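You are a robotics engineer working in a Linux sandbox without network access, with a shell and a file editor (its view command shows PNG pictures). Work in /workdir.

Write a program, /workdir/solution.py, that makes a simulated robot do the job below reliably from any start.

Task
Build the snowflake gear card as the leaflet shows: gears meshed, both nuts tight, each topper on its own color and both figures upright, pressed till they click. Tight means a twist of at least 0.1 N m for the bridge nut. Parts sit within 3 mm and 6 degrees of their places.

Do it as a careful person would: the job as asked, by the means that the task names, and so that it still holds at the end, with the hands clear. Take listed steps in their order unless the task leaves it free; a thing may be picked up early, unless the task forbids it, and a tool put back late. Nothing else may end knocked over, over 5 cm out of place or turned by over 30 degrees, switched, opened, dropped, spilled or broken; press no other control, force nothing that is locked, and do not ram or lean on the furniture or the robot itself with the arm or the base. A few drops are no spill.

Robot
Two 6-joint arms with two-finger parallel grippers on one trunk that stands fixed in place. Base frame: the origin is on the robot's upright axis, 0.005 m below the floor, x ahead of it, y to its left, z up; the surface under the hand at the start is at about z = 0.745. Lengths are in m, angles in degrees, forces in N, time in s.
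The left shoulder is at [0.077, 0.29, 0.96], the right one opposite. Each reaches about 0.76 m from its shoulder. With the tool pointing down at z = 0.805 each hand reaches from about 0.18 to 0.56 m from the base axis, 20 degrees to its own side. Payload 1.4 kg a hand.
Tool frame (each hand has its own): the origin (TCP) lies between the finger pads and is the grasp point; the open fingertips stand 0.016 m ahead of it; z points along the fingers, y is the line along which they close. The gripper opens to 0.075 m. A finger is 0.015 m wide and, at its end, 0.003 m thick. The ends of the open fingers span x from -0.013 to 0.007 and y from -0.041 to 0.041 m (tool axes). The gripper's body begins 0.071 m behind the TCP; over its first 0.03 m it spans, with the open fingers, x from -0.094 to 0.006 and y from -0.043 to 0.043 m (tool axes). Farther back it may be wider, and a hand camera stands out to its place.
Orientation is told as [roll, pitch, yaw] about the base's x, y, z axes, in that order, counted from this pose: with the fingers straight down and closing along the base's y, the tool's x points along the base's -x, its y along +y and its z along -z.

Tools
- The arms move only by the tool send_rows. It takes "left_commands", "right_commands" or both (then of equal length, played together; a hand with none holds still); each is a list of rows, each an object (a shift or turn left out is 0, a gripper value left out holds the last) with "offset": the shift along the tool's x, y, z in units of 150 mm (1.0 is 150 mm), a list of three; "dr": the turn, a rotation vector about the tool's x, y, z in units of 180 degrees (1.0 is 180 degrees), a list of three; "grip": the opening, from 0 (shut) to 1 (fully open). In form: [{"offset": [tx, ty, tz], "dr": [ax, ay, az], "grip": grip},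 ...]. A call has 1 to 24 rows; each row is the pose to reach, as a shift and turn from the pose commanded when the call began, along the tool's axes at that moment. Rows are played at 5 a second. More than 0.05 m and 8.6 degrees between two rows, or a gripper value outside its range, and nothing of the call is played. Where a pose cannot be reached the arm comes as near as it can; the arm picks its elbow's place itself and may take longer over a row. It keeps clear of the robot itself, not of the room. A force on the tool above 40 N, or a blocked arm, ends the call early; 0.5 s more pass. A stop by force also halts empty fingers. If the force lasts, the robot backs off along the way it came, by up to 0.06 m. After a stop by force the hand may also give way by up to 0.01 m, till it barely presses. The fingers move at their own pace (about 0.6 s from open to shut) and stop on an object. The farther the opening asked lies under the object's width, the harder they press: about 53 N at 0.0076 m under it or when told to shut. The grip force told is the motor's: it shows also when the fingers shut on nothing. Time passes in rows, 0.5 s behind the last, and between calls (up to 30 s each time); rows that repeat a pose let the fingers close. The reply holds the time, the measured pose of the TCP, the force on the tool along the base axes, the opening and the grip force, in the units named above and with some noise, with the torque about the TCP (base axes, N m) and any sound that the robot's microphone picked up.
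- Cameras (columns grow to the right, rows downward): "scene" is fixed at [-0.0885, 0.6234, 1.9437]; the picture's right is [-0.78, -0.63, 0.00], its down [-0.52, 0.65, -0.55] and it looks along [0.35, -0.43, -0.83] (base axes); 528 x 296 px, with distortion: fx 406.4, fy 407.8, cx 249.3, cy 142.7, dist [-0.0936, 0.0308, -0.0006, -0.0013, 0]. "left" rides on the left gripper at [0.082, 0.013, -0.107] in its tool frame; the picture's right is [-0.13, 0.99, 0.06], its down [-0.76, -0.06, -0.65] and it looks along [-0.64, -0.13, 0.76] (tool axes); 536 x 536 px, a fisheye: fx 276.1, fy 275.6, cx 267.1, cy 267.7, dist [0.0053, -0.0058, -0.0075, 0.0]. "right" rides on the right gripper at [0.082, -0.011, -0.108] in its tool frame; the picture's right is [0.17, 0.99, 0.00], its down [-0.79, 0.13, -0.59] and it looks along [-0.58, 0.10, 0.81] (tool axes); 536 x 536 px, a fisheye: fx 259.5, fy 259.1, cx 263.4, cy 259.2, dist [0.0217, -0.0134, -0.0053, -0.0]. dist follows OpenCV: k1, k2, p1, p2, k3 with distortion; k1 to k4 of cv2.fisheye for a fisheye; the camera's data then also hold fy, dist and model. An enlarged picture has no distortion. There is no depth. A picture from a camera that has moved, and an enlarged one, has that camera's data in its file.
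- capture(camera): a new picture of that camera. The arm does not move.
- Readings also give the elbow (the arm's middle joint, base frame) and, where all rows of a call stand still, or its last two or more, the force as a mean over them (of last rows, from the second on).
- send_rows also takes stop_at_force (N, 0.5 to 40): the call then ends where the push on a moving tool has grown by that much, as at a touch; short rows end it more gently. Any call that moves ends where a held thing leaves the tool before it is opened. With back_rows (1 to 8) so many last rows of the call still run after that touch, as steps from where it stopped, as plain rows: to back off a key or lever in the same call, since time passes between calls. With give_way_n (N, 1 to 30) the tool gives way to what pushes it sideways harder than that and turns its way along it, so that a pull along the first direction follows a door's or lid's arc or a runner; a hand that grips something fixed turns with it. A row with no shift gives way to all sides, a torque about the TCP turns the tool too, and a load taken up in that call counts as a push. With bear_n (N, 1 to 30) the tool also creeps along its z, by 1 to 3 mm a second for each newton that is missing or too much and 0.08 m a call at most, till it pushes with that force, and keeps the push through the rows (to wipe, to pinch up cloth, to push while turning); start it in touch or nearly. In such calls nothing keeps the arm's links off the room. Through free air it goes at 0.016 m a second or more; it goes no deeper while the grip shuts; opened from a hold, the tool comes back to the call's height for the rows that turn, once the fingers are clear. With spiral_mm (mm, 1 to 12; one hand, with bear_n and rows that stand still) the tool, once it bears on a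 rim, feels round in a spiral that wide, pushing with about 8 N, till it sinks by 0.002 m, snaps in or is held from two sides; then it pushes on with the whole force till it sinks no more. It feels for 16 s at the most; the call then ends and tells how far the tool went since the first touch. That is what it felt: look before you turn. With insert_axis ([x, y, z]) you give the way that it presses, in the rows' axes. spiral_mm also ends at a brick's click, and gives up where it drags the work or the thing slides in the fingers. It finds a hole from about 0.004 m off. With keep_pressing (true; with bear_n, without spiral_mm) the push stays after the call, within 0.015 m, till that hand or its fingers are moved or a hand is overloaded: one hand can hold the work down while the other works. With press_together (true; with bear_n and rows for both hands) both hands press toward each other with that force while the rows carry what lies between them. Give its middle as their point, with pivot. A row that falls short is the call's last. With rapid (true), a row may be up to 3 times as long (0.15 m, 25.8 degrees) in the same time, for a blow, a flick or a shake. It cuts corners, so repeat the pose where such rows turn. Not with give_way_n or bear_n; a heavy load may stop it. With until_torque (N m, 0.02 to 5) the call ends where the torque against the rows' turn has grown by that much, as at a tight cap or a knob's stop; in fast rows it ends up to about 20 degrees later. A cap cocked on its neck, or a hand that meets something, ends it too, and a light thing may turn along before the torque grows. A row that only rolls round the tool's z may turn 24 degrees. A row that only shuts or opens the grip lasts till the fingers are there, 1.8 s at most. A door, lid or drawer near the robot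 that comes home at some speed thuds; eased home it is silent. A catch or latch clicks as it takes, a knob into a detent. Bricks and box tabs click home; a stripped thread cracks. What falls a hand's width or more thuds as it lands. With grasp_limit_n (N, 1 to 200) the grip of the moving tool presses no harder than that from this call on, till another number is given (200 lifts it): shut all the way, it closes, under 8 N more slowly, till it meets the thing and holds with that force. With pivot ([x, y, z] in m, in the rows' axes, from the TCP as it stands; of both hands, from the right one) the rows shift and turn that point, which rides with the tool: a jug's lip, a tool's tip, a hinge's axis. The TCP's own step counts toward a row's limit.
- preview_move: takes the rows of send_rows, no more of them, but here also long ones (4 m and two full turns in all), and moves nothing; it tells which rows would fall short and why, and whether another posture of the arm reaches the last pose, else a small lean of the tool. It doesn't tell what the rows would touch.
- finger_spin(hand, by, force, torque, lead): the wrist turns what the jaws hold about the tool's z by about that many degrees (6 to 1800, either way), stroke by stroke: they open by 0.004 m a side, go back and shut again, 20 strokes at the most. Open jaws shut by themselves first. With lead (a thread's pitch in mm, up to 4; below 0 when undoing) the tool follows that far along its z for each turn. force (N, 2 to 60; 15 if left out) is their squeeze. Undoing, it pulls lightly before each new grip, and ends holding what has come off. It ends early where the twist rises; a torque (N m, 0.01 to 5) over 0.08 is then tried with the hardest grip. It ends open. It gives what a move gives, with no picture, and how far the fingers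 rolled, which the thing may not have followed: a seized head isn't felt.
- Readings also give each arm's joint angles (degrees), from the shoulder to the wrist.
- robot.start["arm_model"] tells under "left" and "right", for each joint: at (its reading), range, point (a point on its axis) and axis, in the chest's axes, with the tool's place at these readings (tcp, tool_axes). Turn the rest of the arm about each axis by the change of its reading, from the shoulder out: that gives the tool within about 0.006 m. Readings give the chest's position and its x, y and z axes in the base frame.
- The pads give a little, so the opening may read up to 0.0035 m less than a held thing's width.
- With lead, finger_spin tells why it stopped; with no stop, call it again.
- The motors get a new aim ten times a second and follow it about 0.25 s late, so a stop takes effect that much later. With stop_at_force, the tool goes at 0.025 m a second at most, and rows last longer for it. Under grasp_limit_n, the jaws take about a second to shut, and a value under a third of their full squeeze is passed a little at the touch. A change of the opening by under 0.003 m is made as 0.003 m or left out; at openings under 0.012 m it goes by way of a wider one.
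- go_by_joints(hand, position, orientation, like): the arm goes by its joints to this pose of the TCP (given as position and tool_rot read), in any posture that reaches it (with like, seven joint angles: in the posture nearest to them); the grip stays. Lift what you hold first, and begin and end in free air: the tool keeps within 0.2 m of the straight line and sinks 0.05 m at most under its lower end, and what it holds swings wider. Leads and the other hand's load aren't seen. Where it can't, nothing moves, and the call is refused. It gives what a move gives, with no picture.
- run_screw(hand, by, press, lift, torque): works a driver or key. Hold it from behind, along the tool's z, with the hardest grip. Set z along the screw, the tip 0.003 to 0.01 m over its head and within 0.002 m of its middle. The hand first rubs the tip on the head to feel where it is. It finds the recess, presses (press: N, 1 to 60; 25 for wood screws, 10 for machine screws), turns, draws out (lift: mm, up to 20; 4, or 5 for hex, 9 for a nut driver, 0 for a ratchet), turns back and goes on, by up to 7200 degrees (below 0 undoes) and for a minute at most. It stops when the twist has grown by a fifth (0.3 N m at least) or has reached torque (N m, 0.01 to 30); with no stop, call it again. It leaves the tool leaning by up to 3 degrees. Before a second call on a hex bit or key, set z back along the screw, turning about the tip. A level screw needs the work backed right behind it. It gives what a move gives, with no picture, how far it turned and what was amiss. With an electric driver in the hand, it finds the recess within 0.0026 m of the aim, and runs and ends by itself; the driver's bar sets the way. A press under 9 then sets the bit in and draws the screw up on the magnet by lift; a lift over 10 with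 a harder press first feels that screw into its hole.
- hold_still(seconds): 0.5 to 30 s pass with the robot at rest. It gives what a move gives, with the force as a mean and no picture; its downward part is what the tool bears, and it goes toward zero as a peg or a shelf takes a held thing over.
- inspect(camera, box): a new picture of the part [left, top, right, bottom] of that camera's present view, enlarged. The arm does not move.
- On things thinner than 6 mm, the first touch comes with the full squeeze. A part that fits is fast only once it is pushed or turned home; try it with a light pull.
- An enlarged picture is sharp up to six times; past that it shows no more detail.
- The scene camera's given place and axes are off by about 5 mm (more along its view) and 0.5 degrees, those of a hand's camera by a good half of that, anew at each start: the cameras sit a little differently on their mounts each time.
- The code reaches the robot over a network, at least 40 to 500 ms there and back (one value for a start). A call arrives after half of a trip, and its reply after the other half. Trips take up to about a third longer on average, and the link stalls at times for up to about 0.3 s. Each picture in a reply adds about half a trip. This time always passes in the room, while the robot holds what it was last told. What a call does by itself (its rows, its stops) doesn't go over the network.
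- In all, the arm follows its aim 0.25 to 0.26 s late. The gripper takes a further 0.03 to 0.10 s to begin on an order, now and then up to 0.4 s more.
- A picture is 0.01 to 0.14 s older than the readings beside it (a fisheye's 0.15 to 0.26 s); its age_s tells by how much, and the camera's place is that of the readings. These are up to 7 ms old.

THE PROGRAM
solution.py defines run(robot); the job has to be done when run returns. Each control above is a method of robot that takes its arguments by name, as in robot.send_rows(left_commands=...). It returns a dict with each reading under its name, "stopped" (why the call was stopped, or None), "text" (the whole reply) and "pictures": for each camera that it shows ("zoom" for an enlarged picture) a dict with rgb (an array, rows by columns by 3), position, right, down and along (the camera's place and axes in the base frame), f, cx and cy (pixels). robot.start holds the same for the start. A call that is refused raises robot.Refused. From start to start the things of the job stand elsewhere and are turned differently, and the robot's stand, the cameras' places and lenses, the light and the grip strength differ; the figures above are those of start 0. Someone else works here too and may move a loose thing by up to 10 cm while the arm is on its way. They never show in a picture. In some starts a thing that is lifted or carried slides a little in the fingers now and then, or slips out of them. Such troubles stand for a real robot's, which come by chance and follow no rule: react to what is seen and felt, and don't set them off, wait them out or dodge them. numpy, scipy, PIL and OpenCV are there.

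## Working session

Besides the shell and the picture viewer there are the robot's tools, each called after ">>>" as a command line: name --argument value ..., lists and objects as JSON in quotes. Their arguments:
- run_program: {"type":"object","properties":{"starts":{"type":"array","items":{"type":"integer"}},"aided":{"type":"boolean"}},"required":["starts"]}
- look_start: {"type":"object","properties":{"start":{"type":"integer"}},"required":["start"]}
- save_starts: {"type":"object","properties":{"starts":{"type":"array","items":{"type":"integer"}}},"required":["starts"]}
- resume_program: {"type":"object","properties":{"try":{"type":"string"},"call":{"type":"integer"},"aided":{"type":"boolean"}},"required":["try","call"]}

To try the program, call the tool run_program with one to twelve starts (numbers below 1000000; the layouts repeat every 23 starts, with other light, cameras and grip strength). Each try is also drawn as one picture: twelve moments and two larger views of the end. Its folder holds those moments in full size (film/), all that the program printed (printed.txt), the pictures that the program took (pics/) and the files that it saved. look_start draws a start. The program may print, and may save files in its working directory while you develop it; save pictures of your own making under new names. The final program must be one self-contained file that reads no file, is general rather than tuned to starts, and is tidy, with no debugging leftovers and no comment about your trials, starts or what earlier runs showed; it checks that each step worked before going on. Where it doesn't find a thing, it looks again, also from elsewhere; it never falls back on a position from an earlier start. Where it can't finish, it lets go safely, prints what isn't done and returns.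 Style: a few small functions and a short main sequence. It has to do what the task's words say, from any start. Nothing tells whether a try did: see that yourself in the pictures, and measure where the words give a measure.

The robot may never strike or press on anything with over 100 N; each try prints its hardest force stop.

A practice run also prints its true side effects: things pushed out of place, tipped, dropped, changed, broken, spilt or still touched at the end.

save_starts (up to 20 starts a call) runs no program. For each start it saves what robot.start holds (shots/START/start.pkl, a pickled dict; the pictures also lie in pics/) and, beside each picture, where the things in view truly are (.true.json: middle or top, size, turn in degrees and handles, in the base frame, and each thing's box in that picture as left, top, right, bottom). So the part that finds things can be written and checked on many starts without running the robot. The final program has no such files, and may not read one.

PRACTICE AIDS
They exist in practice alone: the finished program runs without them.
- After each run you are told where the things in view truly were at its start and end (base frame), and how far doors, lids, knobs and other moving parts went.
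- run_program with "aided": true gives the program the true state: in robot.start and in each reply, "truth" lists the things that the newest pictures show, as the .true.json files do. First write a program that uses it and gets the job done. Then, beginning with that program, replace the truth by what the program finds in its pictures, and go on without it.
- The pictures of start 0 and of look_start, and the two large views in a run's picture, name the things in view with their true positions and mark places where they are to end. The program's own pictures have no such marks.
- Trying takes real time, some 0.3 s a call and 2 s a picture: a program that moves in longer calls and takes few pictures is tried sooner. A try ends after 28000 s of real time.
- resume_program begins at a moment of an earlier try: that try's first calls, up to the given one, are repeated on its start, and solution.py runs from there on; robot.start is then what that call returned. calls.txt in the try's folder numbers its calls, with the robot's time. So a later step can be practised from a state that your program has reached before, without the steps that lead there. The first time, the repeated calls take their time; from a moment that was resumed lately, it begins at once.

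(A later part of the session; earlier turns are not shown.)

```bash
cd /workdir && cat solution.py && cat /tmp/c.py && cat /tmp/e.py && cat tools/mont.py
```

```text
import sys; sys.path.insert(0,'/workdir/tools')
from card0 import *
def run(robot):
    cmd={h:pose(robot.start,h) for h in ('left','right')}
    K={h:Kin(robot.start,h) for h in cmd}; h='left'; k=.296/220; M=model(k)
    out=open('log.txt','w')
    def go(p,R,hold=1,grip=None,step=.04,**kw):
        p0,Rc=cmd[h]
        d=Rc.T@(np.array(p)-p0); w=Rot.from_matrix(Rc.T@R).as_rotvec()
        n=int(max(np.linalg.norm(d)/step,np.degrees(np.linalg.norm(w))/8))+1
        rows=[dict(offset=list(d/0.15*min(1,(i+1)/n)),dr=list(w/np.pi*min(1,(i+1)/n))) for i in range(n+hold)]
        if grip is not None:
            for x in rows: x['grip']=grip
        r=robot.send_rows(**{h+'_commands':rows},**kw)
        if r['stopped']: print(r['stopped'],file=out)
        cmd[h]=(np.array(p),R)
        return r
    R=ori(0,-25,-25)
    r=go([.48,.08,.85],R,grip=0,hold=3); pic=robot.capture(camera=h)['pictures'][h]; Tc=campose(pic)
    Mt=inv(T_(*pose(r,h)[::-1]))@Tc
    C=[coarse(pic,Tc,k)]
    def look(r,tag):
        pic=robot.capture(camera=h)['pictures'][h]; Tc=campose(pic)
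        T,res,ok=fit(pic,inv(Tc)@C[0],*M,reaches=(24,16,12,8,4,2,2)); C[0]=Tc@T
        q=np.radians(r[h+'_joint angles'])[[0,1,3,4,5,6]]; e=q-K[h].ik(*cmd[h],q)[0]; J=K[h].fk(q)[2]
        print(tag,'read',np.round(np.array(r[h+'_position'])*1000,1),'oncard',np.round((inv(T)@inv(Mt))[:3,3]*1000,1),'F',r[h+'_wrist_force'],'e',np.degrees(e).round(1),'tau',(J.T@np.r_[r.get(h+'_mean force',r[h+'_wrist_force']),r[h+'_torque']]).round(2),file=out)
    look(r,'high')
    r=go(tr(C[0],np.array([-.03,-.03,.04])),R); look(r,'low')
    P=tr(C[0],np.array([-.03,-.03,.02]))
    for d in (0,4,8,12,16,24,32,40,50,60,70,50,30,10,0,-20):
        r=go(P-[0,0,d/1000],R,step=.005,hold=3); look(r,d)
    r=go(P-[0,0,.02],R,step=.005); look(r,'press')
    for d in (5,10,20,30,40):
        r=go(P-[d/1000,0,.02],R,step=.005,hold=3); look(r,'drag%d'%d)
    r=go(P+[0,0,.05],R); look(r,'up'); print(C[0],file=out)
    out.close()
import sys,json,pickle; sys.path.insert(0,'tools')
from vis0 import *
from scipy.optimize import least_squares
np.set_printoptions(suppress=True,linewidth=200,precision=2)
O=pickle.load(open('/tmp/track.pkl','rb'))
for s in O:
  for h in ('left','right'):
    K=Kin(O[s]['start'],h); R=[x for x in O[s]['res'] if x['h']==h and x['good']>180]
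    Ms=[inv(T_(*pose(x['r'],h)[::-1]))@x['Tc'] for x in R]; M=T_(Rot.from_matrix([m[:3,:3] for m in Ms]).mean().as_matrix(),np.mean([m[:3,3] for m in Ms],0))
    Q=[];G=[]
    for x in R:
        q=np.radians(x['r'][h+'_joint angles'])[[0,1,3,4,5,6]]; t=x['Tc']@inv(M); q2=K.ik(t[:3,3],t[:3,:3],q)[0]; Q.append(q2); x['dq']=np.degrees(q2-q)
        p,Rr,J=K.fk(q2); G.append(-(J[:3]+np.cross(J[3:].T,Rr@[-.04,0,-.12]).T)[2])
    def res(v,full=False):
        C=T_(rv([0,0,v[3]]),v[:3]); o=[]
        for x,q,g in zip(R,Q,G):
            if x['tag']!='rand' and not full: continue
            p,Rr,J=K.fk(q+v[5:11]+v[17:23]*g); Mt=M@T_(rv(v[14:17]),v[11:14]); T=x['T'].copy(); T[:3,3]*=1+v[4]
            t=C@inv(T)@inv(Mt); o.append(np.r_[(t[:3,3]-p)*1000,np.degrees(Rot.from_matrix(t[:3,:3]@Rr.T).as_rotvec())])
        o=np.array(o)
        return o if full else np.r_[(o*[1,1,1,4,4,4]).ravel(),v[5:11]/.05,v[11:14]/.002,v[14:17]/.004,v[17:23]/.1]
    v=least_squares(res,np.r_[.5,0,.755,-1.57,np.zeros(19)],x_scale=.01).x
    o=res(v,True); rand=np.array([x['tag']=='rand' for x in R])
    print(s,h,'card',v[:3]*1000,np.degrees(v[3]).round(1),'scale%',round(v[4]*100,2),'off',np.degrees(v[5:11]),'flex',np.degrees(v[17:23]),'mount',v[11:14]*1000,np.degrees(v[14:17]))
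    print('   rms rand',o[rand].std(0),'stair',o[~rand].mean(0),o[~rand].std(0),'dq',np.std([x['dq'] for x in R],0))
    if s==2 and h=='right':
        for x,q,e in list(zip(R,Q,o)):
            J=K.fk(q)[2]; print(x['tag'][0],np.degrees(np.linalg.solve(J,np.r_[e[:3]/1000,np.radians(e[3:])])),e[:3].round(1))
import sys,json,pickle; sys.path.insert(0,'tools')
from card0 import *
np.set_printoptions(suppress=True,linewidth=200,precision=1)
A=[];B=[];Ms=[]
for s in range(13):
    d=pickle.load(open(f'shots/{s}/start.pkl','rb'))
    for h in ('left','right'):
        pic=d['pictures'][h]; T=inv(campose(pic))@T_(*pose(d,h)[::-1]); Ms.append(inv(T)[:3,3]*1000)
        for sg in (1,-1):
            A.append(ortho(pic,T@T_(np.array([[0,0,1],[sg,0,0],[0,1,0]])),np.arange(20,70,.125)/1000,np.arange(-50,25,.125)/1000,.0063))
            B.append(ortho(pic,T@T_(np.array([[1,0,0],[0,0,sg],[0,1,0]])),np.arange(-40,10,.125)/1000,np.arange(-50,25,.125)/1000,.0375))
print(np.abs(Ms).min(0),np.abs(Ms).max(0))
def grid(o,x0,y0,s=8):
    o=(255*(o/255.)**.6).astype(np.uint8).copy()
    for x in range(-300,300,10):
        for y in range(-300,300,10): cv2.drawMarker(o,(int((x-x0)*s),int((y-y0)*s)),(0,255,0),0,5)
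        cv2.putText(o,str(x),(int((x-x0)*s),10),0,.35,(255,255,0)); cv2.putText(o,str(x),(0,int((x-y0)*s)),0,.35,(255,255,0))
    return o
L=pickle.load(open('runs/007_start0/log.pkl','rb'))['log']
cv2.imwrite('/tmp/m.png',np.hstack([grid(np.median(A,0),20,-50),grid(np.median(B,0),-40,-50),grid(A[2],20,-50),grid(A[3],20,-50),grid(B[2],-40,-50)])[:,:,::-1])
for s in (1,2,6):
    pic=pickle.load(open(f'shots/{s}/start.pkl','rb'))['pictures']['scene']
    for uv in {1:[(1028-792,194),(967-792,373)],2:[(600,606-444),(671,650-444)],6:[(657,1517-1332),(722,1555-1332)]}[s]:
        r=axes(pic)@rays(pic,np.array(uv)/1.5)[0]; print(s,[(pic['position']+r*(z-pic['position'][2])/r[2])*1000 for z in (.87,.893)])
import sys
from PIL import Image, ImageDraw
def mont(files, out, cols=3, scale=1.0):
    ims=[Image.open(f).convert('RGB') for f in files]
    ims=[i.resize((int(i.width*scale),int(i.height*scale)),Image.LANCZOS) for i in ims]
    w=max(i.width for i in ims); h=max(i.height for i in ims)
    rows=(len(ims)+cols-1)//cols
    M=Image.new('RGB',(w*cols,h*rows))
    for k,i in enumerate(ims):
        M.paste(i,((k%cols)*w,(k//cols)*h))
        ImageDraw.Draw(M).text(((k%cols)*w+2,(k//cols)*h+2),'/'.join(files[k].split('/')[-3:]).replace('pics/',''),fill=(0,255,0))
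    M.save(out)
if __name__=='__main__':
    mont(sys.argv[4:],sys.argv[1],int(sys.argv[2]),float(sys.argv[3]))
```

View /workdir/start0/pics/000_scene.png

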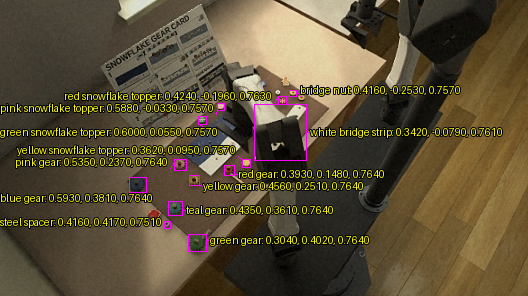

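```bash
cd /workdir && ls runs/007_start0/pics | head -80; cat shots/0/pics/*scene*.true.json | head -120
```

```text
000_left.json
000_left.png
000_right.json
000_right.png
000_scene.json
000_scene.png
005_left.json
005_left.png
006_zoom.json
006_zoom.png
008_left.json
008_left.png
009_zoom.json
009_zoom.png
011_left.json
011_left.png
012_zoom.json
012_zoom.png
015_left.json
015_left.png
016_zoom.json
016_zoom.png
018_left.json
018_left.png
019_zoom.json
019_zoom.png
021_left.json
021_left.png
022_zoom.json
022_zoom.png
025_left.json
025_left.png
026_zoom.json
026_zoom.png
028_left.json
028_left.png
029_zoom.json
029_zoom.png
033_right.json
033_right.png
034_zoom.json
034_zoom.png
036_right.json
036_right.png
037_zoom.json
037_zoom.png
039_right.json
039_right.png
040_zoom.json
040_zoom.png
043_right.json
043_right.png
044_zoom.json
044_zoom.png
046_right.json
046_right.png
047_zoom.json
047_zoom.png
049_right.json
049_right.png
050_zoom.json
050_zoom.png
053_right.json
053_right.png
054_zoom.json
054_zoom.png
056_right.json
056_right.png
057_zoom.json
057_zoom.png
059_right.json
059_right.png
060_zoom.json
060_zoom.png
062_right.json
062_right.png
063_zoom.json
063_zoom.png
066_right.json
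066_right.png
{"time_s": 0.0, "things": [{"name": "red gear", "centre": [0.393, 0.148, 0.764], "size": [0.035, 0.035, 0.026], "yaw": 86.0, "tilt": 0, "foot_top_z": [0.751, 0.777], "box": [224, 165, 234, 175]}, {"name": "green gear", "centre": [0.304, 0.402, 0.764], "size": [0.051, 0.052, 0.026], "yaw": 102.0, "tilt": 0, "foot_top_z": [0.751, 0.777], "box": [188, 234, 206, 251]}, {"name": "yellow gear", "centre": [0.456, 0.251, 0.764], "size": [0.038, 0.038, 0.026], "yaw": 113.0, "tilt": 0, "foot_top_z": [0.751, 0.777], "box": [189, 175, 199, 185]}, {"name": "blue gear", "centre": [0.593, 0.381, 0.764], "size": [0.054, 0.054, 0.026], "yaw": 57.0, "tilt": 0, "foot_top_z": [0.751, 0.777], "box": [129, 177, 146, 192]}, {"name": "pink gear", "centre": [0.535, 0.237, 0.764], "size": [0.04, 0.041, 0.026], "yaw": 17.0, "tilt": 0, "foot_top_z": [0.751, 0.777], "box": [174, 159, 186, 170]}, {"name": "teal gear", "centre": [0.435, 0.361, 0.764], "size": [0.046, 0.046, 0.026], "yaw": -36.0, "tilt": 0, "foot_top_z": [0.751, 0.777], "box": [168, 201, 182, 215]}, {"name": "steel spacer", "centre": [0.416, 0.417, 0.751], "size": [0.017, 0.017, 0.013], "yaw": -76.0, "tilt": 0, "foot_top_z": [0.745, 0.758], "box": [164, 221, 170, 228]}, {"name": "steel spacer", "centre": [0.462, -0.218, 0.757], "size": [0.017, 0.017, 0.013], "yaw": -163.0, "tilt": 0, "foot_top_z": [0.751, 0.763]}, {"name": "white bridge strip", "centre": [0.342, -0.079, 0.761], "size": [0.296, 0.044, 0.004], "yaw": -84.0, "tilt": 3, "foot_top_z": [0.751, 0.77], "box": [254, 104, 306, 160]}, {"name": "red snowflake topper", "centre": [0.424, -0.196, 0.763], "size": [0.029, 0.029, 0.024], "yaw": -26.0, "tilt": 0, "foot_top_z": [0.751, 0.774], "box": [278, 96, 286, 104]}, {"name": "green snowflake topper", "centre": [0.6, 0.055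, 0.757], "size": [0.029, 0.029, 0.012], "yaw": -173.0, "tilt": 0, "foot_top_z": [0.751, 0.763], "box": [198, 116, 206, 124]}, {"name": "yellow snowflake topper", "centre": [0.362, 0.095, 0.757], "size": [0.029, 0.029, 0.012], "yaw": -108.0, "tilt": 0, "foot_top_z": [0.751, 0.763], "box": [242, 159, 250, 167]}, {"name": "blue snowflake topper", "centre": [0.535, -0.215, 0.757], "size": [0.029, 0.029, 0.012], "yaw": 169.0, "tilt": 0, "foot_top_z": [0.751, 0.763]}, {"name": "pink snowflake topper", "centre": [0.588, -0.033, 0.757], "size": [0.029, 0.029, 0.012], "yaw": 84.0, "tilt": 0, "foot_top_z": [0.751, 0.763], "box": [217, 103, 224, 110]}, {"name": "teal snowflake topper", "centre": [0.601, -0.239, 0.757], "size": [0.029, 0.029, 0.012], "yaw": -85.0, "tilt": 0, "foot_top_z": [0.751, 0.763]}, {"name": "bridge nut", "centre": [0.416, -0.253, 0.757], "size": [0.025, 0.025, 0.013], "yaw": -5.0, "tilt": 0, "foot_top_z": [0.751, 0.763], "box": [289, 90, 296, 96]}]}
```

```bash
cd /workdir && python3 - <<'E'
import pickle,cv2,numpy as np
L=pickle.load(open('runs/007_start0/log.pkl','rb'))['log']
print([(i,e['tag']) for i,e in enumerate(L)])
Z=[e['zoom']['rgb'] for e in L[:20]]
Z=[cv2.resize(z,(400,400),interpolation=cv2.INTER_AREA) for z in Z]
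cv2.imwrite('/tmp/m.png',np.vstack([np.hstack(Z[i:i+5]) for i in range(0,20,5)])[:,:,::-1])
Z=[e['pic']['rgb'] for e in L[:6]]
cv2.imwrite('/tmp/m2.png',np.vstack([np.hstack(Z[i:i+3]) for i in range(0,6,3)])[:,:,::-1])
E
```

```text
[(0, 'teal_top'), (1, 'teal_side'), (2, 'yellow_top'), (3, 'yellow_side'), (4, 'mug_top'), (5, 'mug_side'), (6, 'spacer_top'), (7, 'spacer_side'), (8, 'redtop_top'), (9, 'redtop_side'), (10, 'nut_top'), (11, 'nut_side'), (12, 'ginger_top'), (13, 'ginger_side'), (14, 'bluetop_top'), (15, 'bluetop_side'), (16, 'stud_top'), (17, 'stud_side'), (18, 'peg_top'), (19, 'peg_side'), (20, 'leaf'), (21, 'leaf'), (22, 'leaf'), (23, 'leaf'), (24, 'leaf'), (25, 'leaf'), (26, 'leaf'), (27, 'leaf'), (28, 'leaf'), (29, 'finger'), (30, 'finger'), (31, 'finger')]
```

View /tmp/m.png

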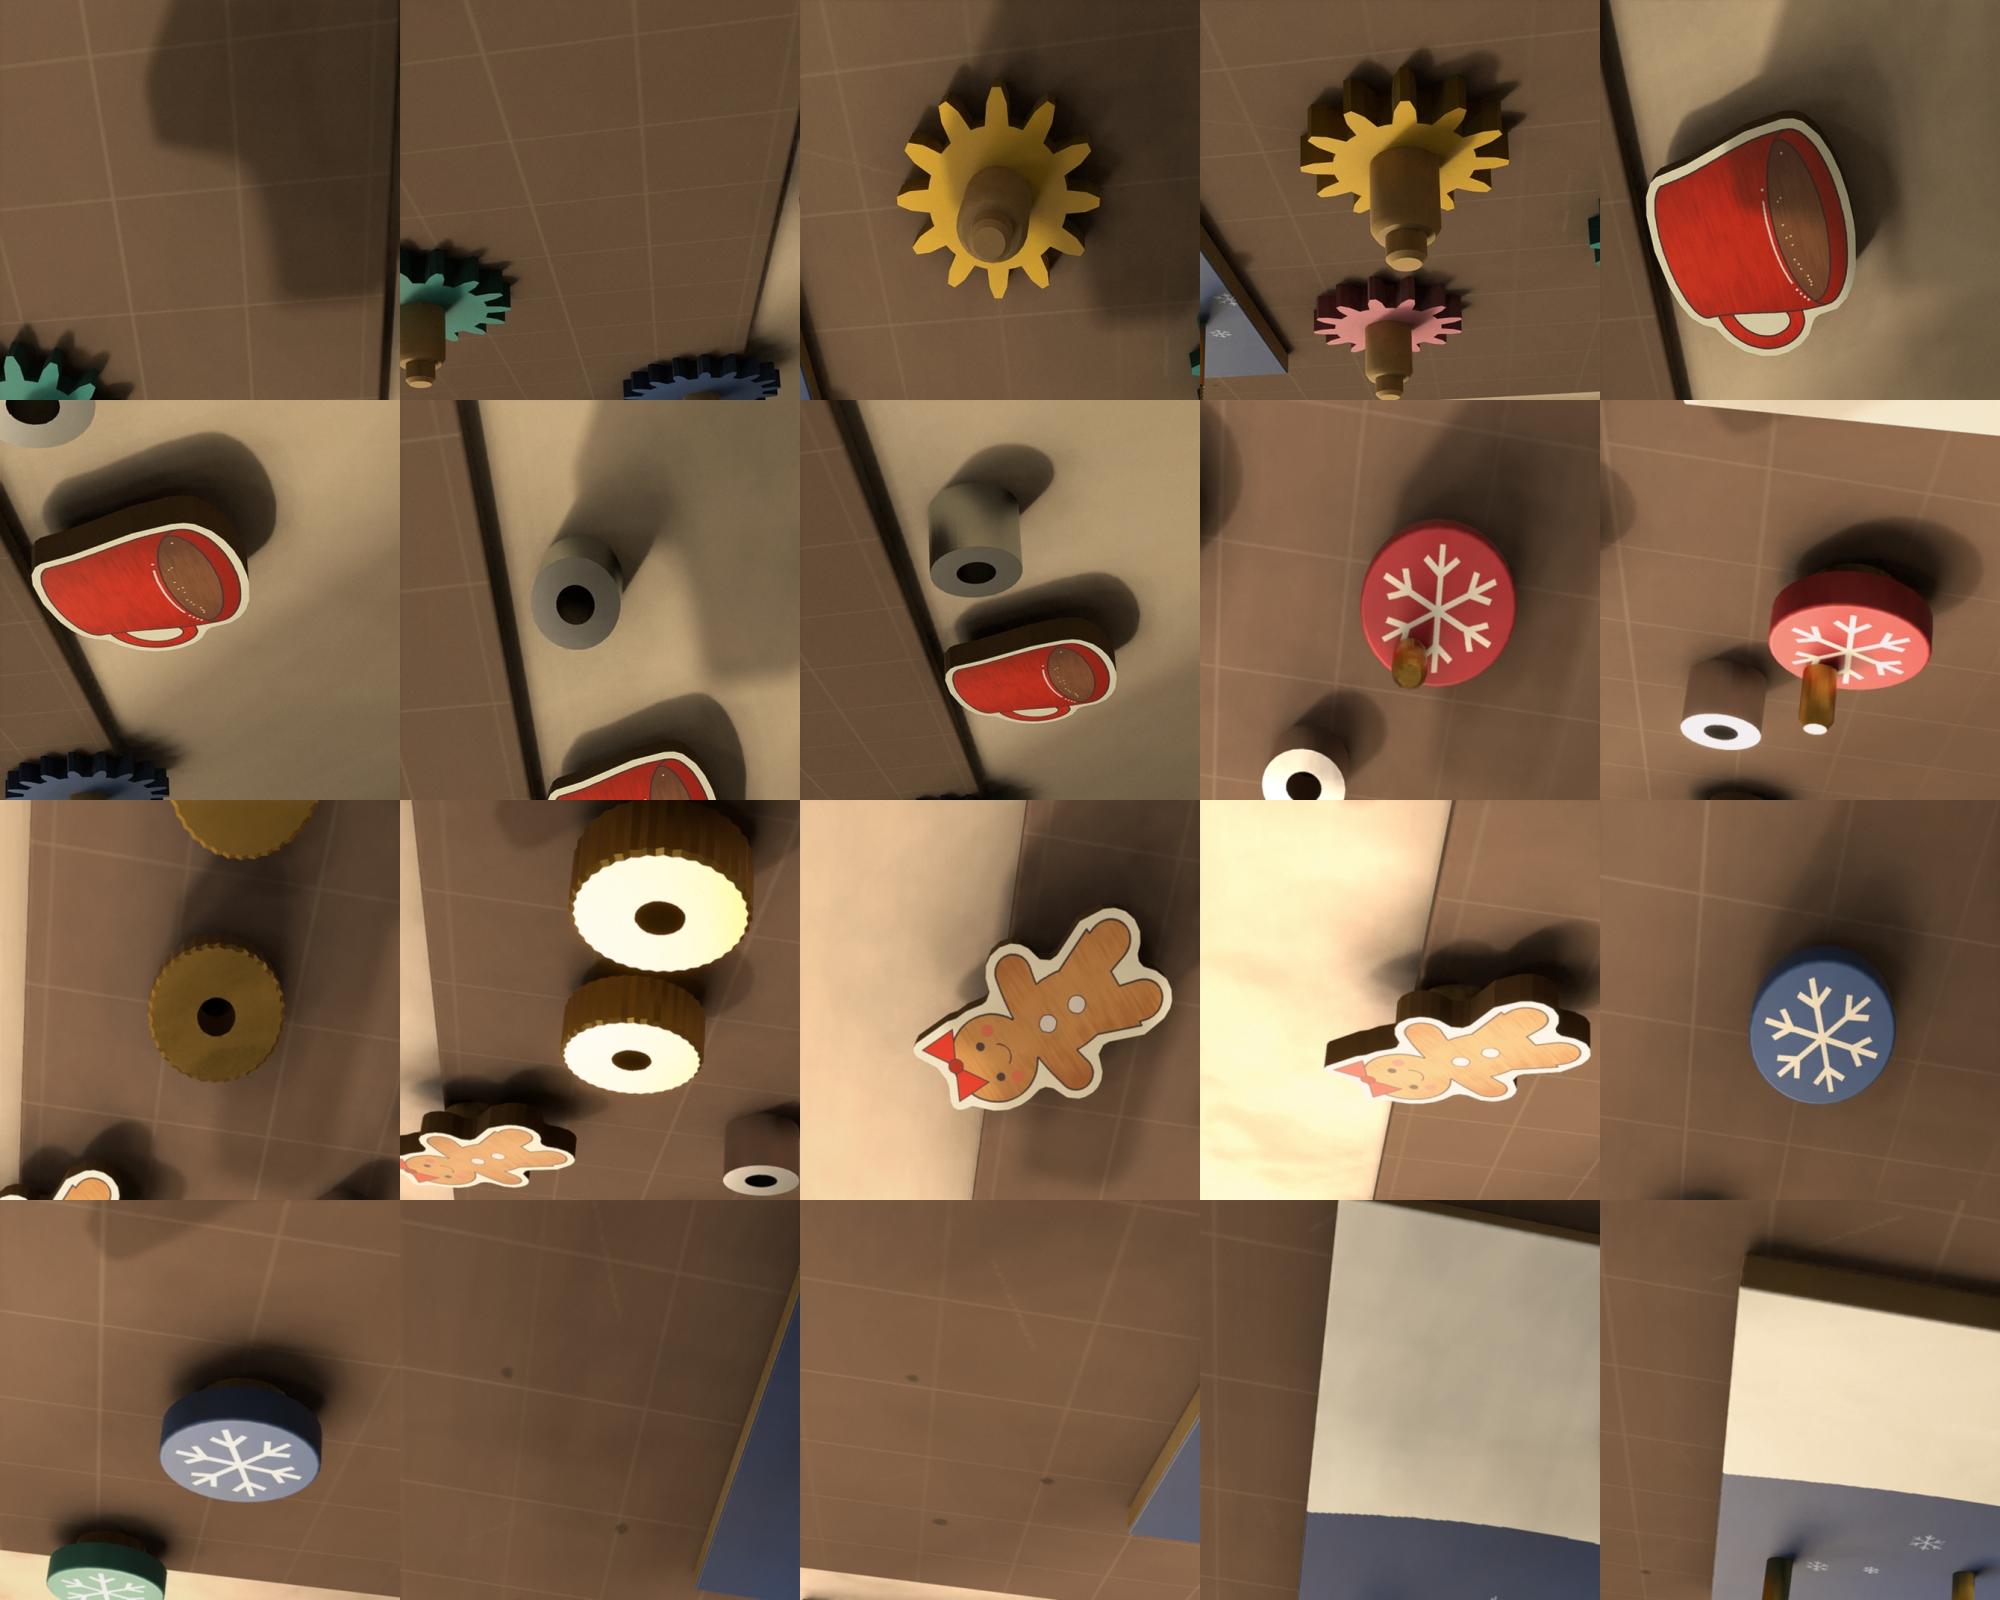

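View /tmp/m2.png

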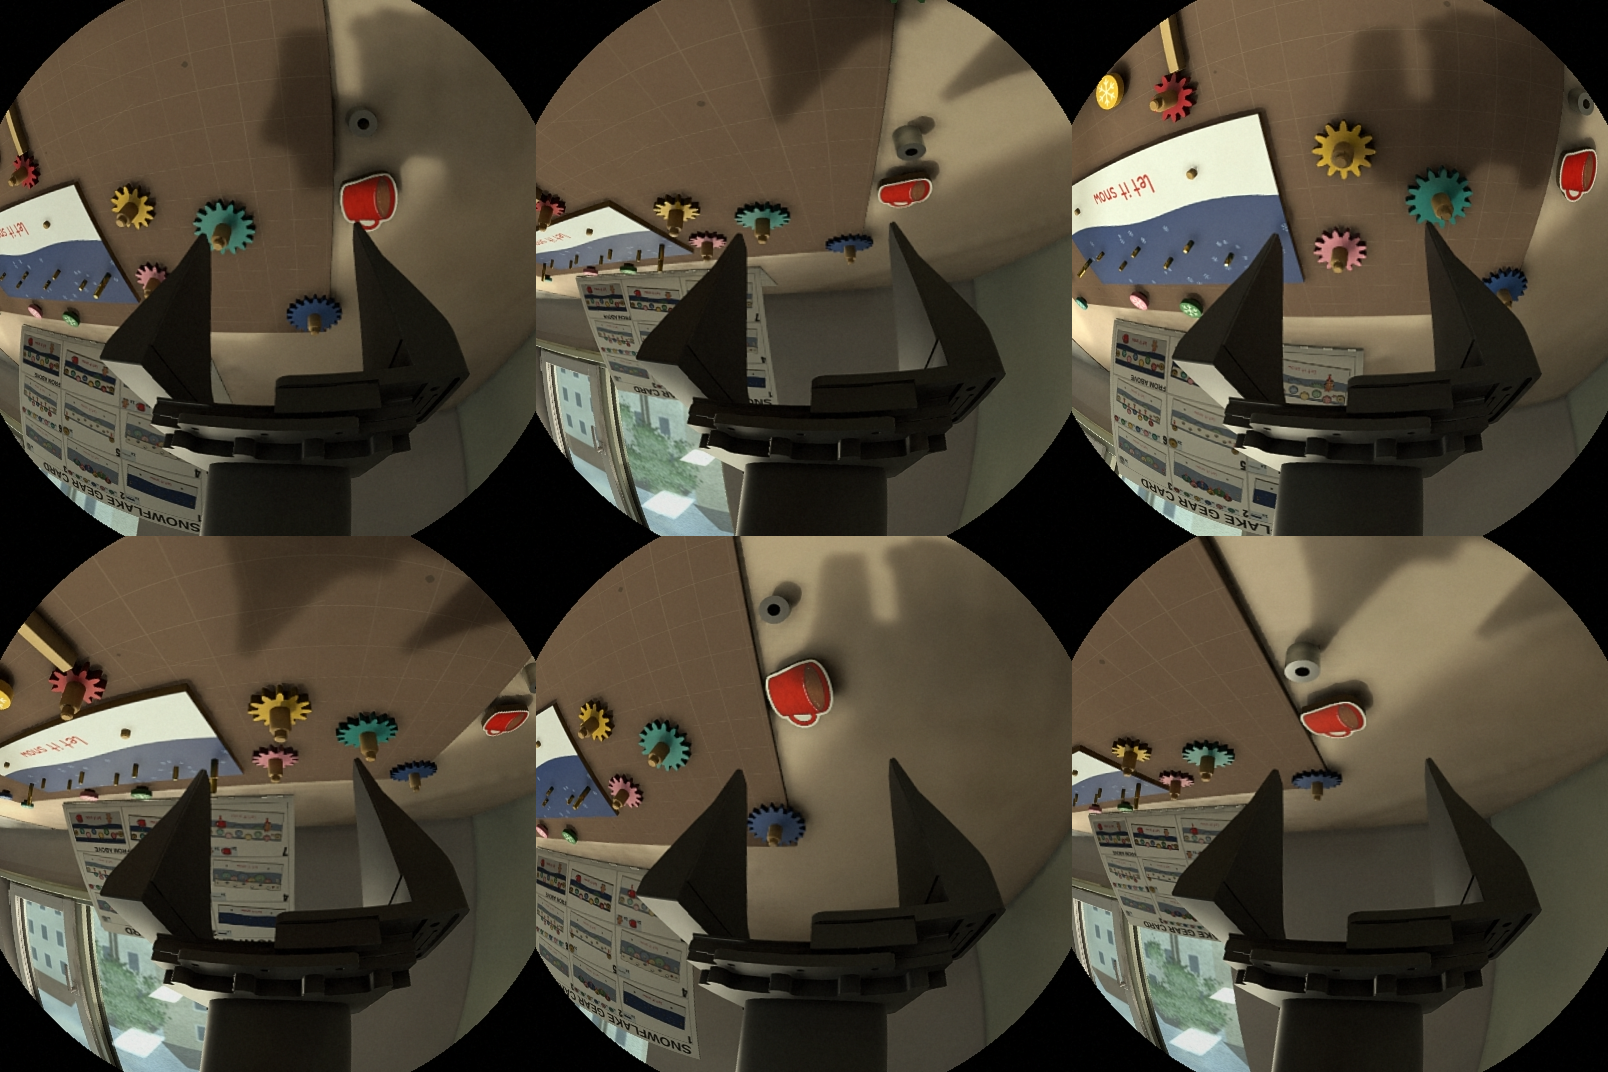

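```bash
cd /workdir && df -h . /tmp | cat && du -sh runs && python3 - <<'E'
import pickle,cv2,numpy as np,json,glob
D=pickle.load(open('runs/007_start0/log.pkl','rb'));L=D['log']
print(L[29].keys(), {k:v for k,v in L[29]['pic'].items() if k!='rgb'},{k:v for k,v in L[29]['zoom'].items() if k!='rgb'})
cv2.imwrite('/tmp/m.png',np.vstack([np.hstack([e[k]['rgb'] for e in L[29:32]]) for k in ('pic','zoom')])[:,:,::-1])
for s in range(13):
    th={}
    for f in glob.glob(f'shots/{s}/pics/*.true.json'):
        for t in json.load(open(f))['things']: th[(t['name'],tuple(t['centre']))]=t
    print(s,len(th),[(t['name'],t['tilt']) for t in th.values() if t['tilt']>4], [round(1000*t['size'][0]) for t in th.values()],[round(1000*t['size'][2]) for t in th.values()][5:11])
E
```

```text
Filesystem      Size  Used Avail Use% Mounted on
/dev/vda        252G  2.2G   79G   3% /
/dev/vda        252G  2.2G   79G   3% /
524M	runs
dict_keys(['tag', 'pic', 'zoom']) {'position': array([ 0.3329, -0.2152,  0.9091]), 'right': array([-0.9929,  0.0576, -0.104 ]), 'down': array([-0.0857,  0.2586,  0.9622]), 'along': array([ 0.0823,  0.9642, -0.2519]), 'f': 259.5, 'cx': 263.4, 'cy': 259.2, 'fy': 259.1, 'dist': array([ 0.0217, -0.0134, -0.0053, -0.    ]), 'model': 'fisheye', 'age_s': 0.237} {'position': array([ 0.3329, -0.2152,  0.9091]), 'right': array([-0.9929,  0.0577, -0.104 ]), 'down': array([-0.0857,  0.2586,  0.9622]), 'along': array([ 0.0824,  0.9642, -0.2519]), 'f': 1263.9, 'cx': 251.3, 'cy': 103.3, 'age_s': 0.25}
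0 16 [] [35, 51, 38, 54, 40, 46, 17, 17, 296, 29, 29, 29, 29, 29, 29, 25] [26, 13, 13, 4, 24, 12]
1 16 [('white bridge strip', 16)] [31, 46, 34, 49, 36, 41, 15, 15, 266, 26, 26, 26, 26, 26, 26, 23] [23, 11, 11, 4, 21, 11]
2 16 [('green gear', 10)] [30, 45, 33, 48, 35, 40, 15, 15, 259, 25, 25, 25, 25, 25, 25, 22] [23, 11, 11, 4, 21, 11]
3 16 [('yellow gear', 14)] [34, 51, 38, 54, 40, 45, 17, 17, 293, 28, 28, 28, 28, 28, 28, 25] [26, 13, 13, 4, 24, 12]
4 16 [('green gear', 8), ('teal gear', 13)] [34, 50, 37, 53, 39, 44, 16, 16, 287, 28, 28, 28, 28, 28, 28, 25] [25, 12, 12, 4, 23, 12]
5 16 [('yellow gear', 13)] [32, 47, 35, 50, 37, 42, 16, 16, 273, 26, 26, 26, 26, 26, 26, 23] [24, 12, 12, 4, 22, 11]
6 16 [('steel spacer', 32), ('bridge nut', 10)] [35, 52, 39, 55, 41, 47, 17, 17, 302, 29, 29, 29, 29, 29, 29, 26] [26, 13, 13, 4, 24, 12]
7 16 [('red gear', 11)] [33, 49, 36, 52, 39, 44, 16, 16, 284, 27, 27, 27, 27, 27, 27, 24] [25, 12, 12, 4, 23, 12]
8 16 [] [34, 50, 37, 53, 40, 45, 17, 17, 291, 28, 28, 28, 28, 28, 28, 25] [25, 12, 12, 4, 23, 12]
9 16 [] [30, 45, 33, 48, 35, 40, 15, 15, 260, 25, 25, 25, 25, 25, 25, 22] [23, 11, 11, 4, 21, 11]
10 16 [('white bridge strip', 20), ('pink snowflake topper', 42)] [32, 47, 35, 50, 37, 42, 16, 16, 273, 26, 26, 26, 26, 26, 26, 23] [24, 12, 12, 4, 22, 11]
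11 16 [] [31, 47, 34, 49, 37, 42, 15, 15, 269, 26, 26, 26, 26, 26, 26, 23] [23, 12, 12, 4, 22, 11]
12 16 [('green gear', 13), ('yellow gear', 13)] [32, 48, 35, 51, 38, 43, 16, 16, 277, 27, 27, 27, 27, 27, 27, 24] [24, 12, 12, 4, 22, 11]
```

View /tmp/m.png

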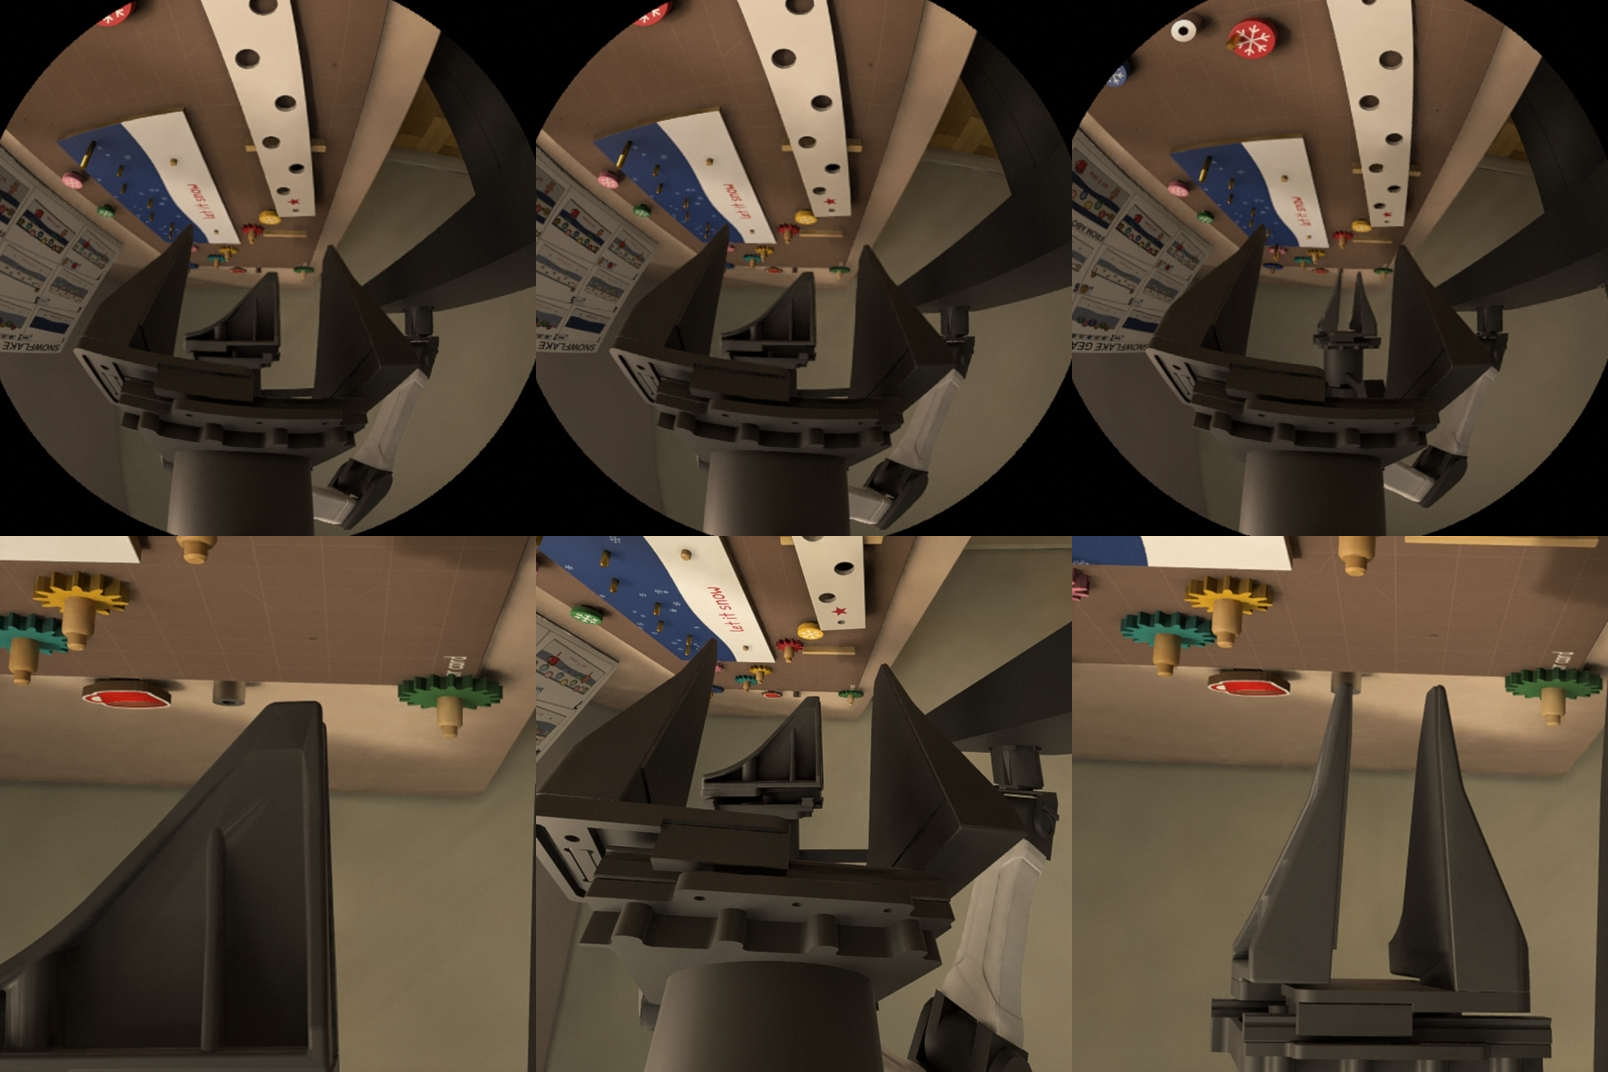

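```bash
cd /workdir && cat runs/008_start0/log.txt | cut -c1-220; cat runs/008_start0/printed.txt | tail; ls runs/008_start0; head -12 runs/008_start0/calls.txt | cut -c1-200; python3 - <<'E'
import pickle
D=pickle.load(open('/workdir/runs/005_start0/log.pkl','rb'))
print([k for k in D['start']]); print(D['log'][3]['r']['text'])
E
cat runs/007_start0/pics/006_zoom.json
```

```text
high read [475.4  79.7 850.4] oncard [-18.1 -11.   91.7] F [-3.8, 1.0, -0.2] e [ 0.4 -0.5  0.6  0.4  0.3  0.4] tau [ 0.26  0.72  1.59  1.13 -0.09  0.04]
low read [453.5  92.8 800.5] oncard [-30.3 -32.3  42.6] F [3.5, -2.2, -0.6] e [ 0.2 -0.  -0.1  0.4  0.3  0.3] tau [ 0.12 -0.36 -1.34 -0.9  -0.05  0.04]
0 read [456.1  90.9 783.9] oncard [-28.8 -29.   26.8] F [-0.3, -0.4, 2.3] e [ 0.2 -0.8 -0.1  0.3  0.3  0.3] tau [ 0.16 -0.86 -0.6  -0.13 -0.08  0.07]
4 read [456.2  90.9 779.7] oncard [-28.8 -29.   22.5] F [-0.3, 0.2, 2.3] e [ 0.2 -0.7 -0.2  0.3  0.3  0.3] tau [ 0.03 -0.8  -0.26  0.09  0.01  0.05]
8 read [456.4  90.4 775.4] oncard [-28.7 -28.7  17.9] F [0.1, -0.2, 2.6] e [ 0.3 -0.6 -0.4  0.4  0.3  0.3] tau [-0.03 -0.79 -0.42 -0.02  0.03 -0.  ]
12 read [456.9  90.5 772.4] oncard [-28.6 -28.2  15.2] F [-0.4, -0.1, 0.9] e [ 0.2 -0.7 -0.3  0.4  0.3  0.3] tau [ 0.13 -0.85 -0.4   0.01 -0.03 -0.01]
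16 read [456.7  90.7 769.2] oncard [-28.6 -28.2  12.3] F [-0.5, -0.3, 3.2] e [ 0.2 -1.  -0.2  0.5  0.3  0.3] tau [ 0.19 -1.52 -1.07 -0.28 -0.05  0.05]
24 read [456.9  90.3 769. ] oncard [-28.5 -28.   12.3] F [-2.9, 1.8, 6.8] e [ 0.2 -2.  -0.5  1.8  0.3  0.3] tau [ 0.05 -2.1  -0.23  0.51  0.03  0.06]
32 read [464.2  86.7 768.5] oncard [-28.7 -28.2  12.5] F [-2.2, 0.9, 7.6] e [ 0.2 -2.8 -0.7  0.7  0.3  0.3] tau [ 0.11 -3.03 -1.11  0.08  0.    0.02]
40 read [471.8  82.9 767.7] oncard [-28.9 -28.4  12.8] F [-3.9, 1.9, 10.3] e [ 0.2 -3.4 -0.8 -0.4  0.4  0.3] tau [ 0.19 -3.49 -0.67  0.44 -0.07  0.02]
50 read [476.3  80.4 767. ] oncard [-29.1 -28.6  12.8] F [-8.4, 4.7, 14.5] e [ 0.2 -4.5 -1.  -0.4  0.4  0.3] tau [ 0.18 -5.07 -0.64  0.79  0.01 -0.02]
60 read [488.6  74.3 766.3] oncard [-29.3 -29.2  13.1] F [-5.9, 2.8, 15.3] e [ 0.2 -4.9 -1.6 -2.2  0.4  0.3] tau [ 0.28 -5.92 -1.99 -0.1  -0.05  0.06]
70 read [499.5  68.3 765.3] oncard [-30.4 -28.8  12.9] F [-7.0, 2.4, 17.7] e [ 0.2 -5.4 -2.1 -3.8  0.4  0.3] tau [ 0.15 -6.62 -2.04 -0.12 -0.03  0.02]
50 read [499.4  68.3 765.9] oncard [-30.3 -28.8  13. ] F [1.8, -1.1, 7.1] e [ 0.2 -2.3 -2.2 -6.9  0.4  0.3] tau [ 0.22 -3.94 -3.09 -1.33 -0.07  0.05]
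30 read [486.7  75.1 767.3] oncard [-30.5 -30.7  12.9] F [4.7, -2.6, 2.6] e [ 0.2 -0.6 -1.5 -5.9  0.3  0.3] tau [ 0.37 -1.9  -2.67 -1.48 -0.11  0.1 ]
10 read [465.9  85.9 769.4] oncard [-32.3 -35.9  12.5] F [4.2, -2.5, -1.4] e [ 0.2  0.7 -0.7 -2.6  0.3  0.3] tau [ 0.13 -0.59 -1.79 -1.19 -0.07  0.05]
0 read [454.4  92.1 771.2] oncard [-38.5 -46.9  13.3] F [3.2, -2.6, -1.8] e [ 0.2  1.  -0.1 -0.7  0.3  0.2] tau [ 0.33  0.38 -0.68 -0.66 -0.08  0.03]
-20 read [450.6  94.2 787.6] oncard [-40.9 -51.1  29.3] F [-1.2, -0.5, -2.1] e [ 0.2  1.   0.7 -0.8  0.3  0.2] tau [0.01 0.92 0.51 0.05 0.   0.03]
press read [457.8  90.4 769.2] oncard [-36.6 -43.4  12.3] F [-0.8, -1.3, 4.3] e [ 0.2 -1.4 -0.4  0.8  0.3  0.2] tau [ 0.66 -1.71 -0.97 -0.14 -0.21  0.08]
drag5 read [457.5  89.6 769.1] oncard [-36.6 -43.3  12.3] F [1.7, -0.7, 4.0] e [ 0.  -0.9 -1.1  0.6  0.2  0. ] tau [-0.07 -2.53 -2.15 -0.8   0.09  0.03]
drag10 read [456.5  88.7 768.9] oncard [-36.6 -43.6  12.5] F [2.2, -1.0, 5.2] e [-0.2 -0.7 -1.3 -0.4  0.  -0.3] tau [-0.22 -2.27 -2.2  -0.91  0.15 -0.06]
drag20 read [455.6  88.3 768.6] oncard [-36.7 -43.9  12.7] F [4.4, -0.5, 1.8] e [-0.6 -0.2 -1.4 -2.4  0.4 -0.5] tau [-0.5  -1.9  -2.59 -1.37  0.23 -0.12]
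drag30 read [448.1  87.6 768.5] oncard [-36.3 -49.   12.8] F [5.0, -0.8, 1.2] e [-0.5 -0.1 -1.2 -3.4  0.8 -0.6] tau [-0.68 -1.59 -2.59 -1.47  0.33 -0.13]
drag40 read [436.7  86.9 768.4] oncard [-36.1 -50.3  12.7] F [5.5, -1.8, 0.9] e [-0.5 -0.3 -1.1 -3.2  0.7 -0.5] tau [-0.66 -1.4  -2.66 -1.53  0.3  -0.06]
up read [453.8  93.4 819.2] oncard [-39.4 -35.1  60.5] F [-0.2, -1.1, -1.3] e [ 0.1  1.2  0.1 -0.6  0.5  0.3] tau [ 0.4   0.44  0.17 -0.07 -0.17  0.12]
[[ 0.102  0.994  0.043  0.49 ]
 [-0.994  0.104 -0.035  0.06 ]
 [-0.039 -0.039  0.998  0.756]
 [ 0.     0.     0.     1.   ]]
calls.txt
film
film.png
log.txt
pics
printed.txt
solution.py
1 2.4 s send_rows
2 2.4 s capture
3 2.6 s capture
4 3.8 s send_rows
5 3.8 s capture
6 6.0 s send_rows
7 6.1 s capture
8 7.5 s send_rows
9 7.5 s capture
10 8.9 s send_rows
11 9.0 s capture
12 10.4 s send_rows
['stopped', 'text', 'time_s', 'left_position', 'left_tool_rot', 'left_wrist_force', 'left_torque', 'left_gripper_width', 'left_grip_force', 'left_joint angles', 'left_elbow', 'right_position', 'right_tool_rot', 'right_wrist_force', 'right_torque', 'right_gripper_width', 'right_grip_force', 'right_joint angles', 'right_elbow', 'chest position', 'chest axes', 'pictures', 'arm_model']
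time_s: 7.8
left_position: [0.5306, 0.0451, 0.8816]
left_tool_rot: [-9.3, -36.3, -22.5]
left_wrist_force: [-4.1, 2.5, 0.3]
left_torque: [0.04, 0.06, 0.05]
left_gripper_width: 0.075
left_grip_force: 0.0
left_joint angles: [25.9, 38.5, 0.0, 80.7, 24.1, 82.7, 2.7]
left_elbow: [0.2261, 0.2191, 1.1669]
right_position: [0.298, -0.4011, 0.9552]
right_tool_rot: [-0.5, -0.3, 0.1]
right_wrist_force: [-0.5, 0.0, 0.9]
right_torque: [-0.03, 0.08, 0.04]
right_gripper_width: 0.075
right_grip_force: 0.0
right_joint angles: [-19.5, 5.9, 0.0, 104.0, 69.7, 90.4, -19.6]
right_elbow: [0.1041, -0.3161, 1.2232]
left joints allow a turn about the tool's z of: [120.0, -110.0]
chest position: [0.0001, -0.0, 0.96]
chest axes: [[1.0, 0.0, 0.0], [0.0, 1.0, 0.0], [0.0, 0.0, 1.0]]
{"position": [0.3785, 0.3738, 0.9282], "right": [0.1313, 0.9893, -0.0635], "down": [0.7641, -0.0602, 0.6424], "along": [0.6317, -0.1329, -0.7637], "f": 1142.9, "cx": 227.2, "cy": 743.9, "age_s": 0.218}
```

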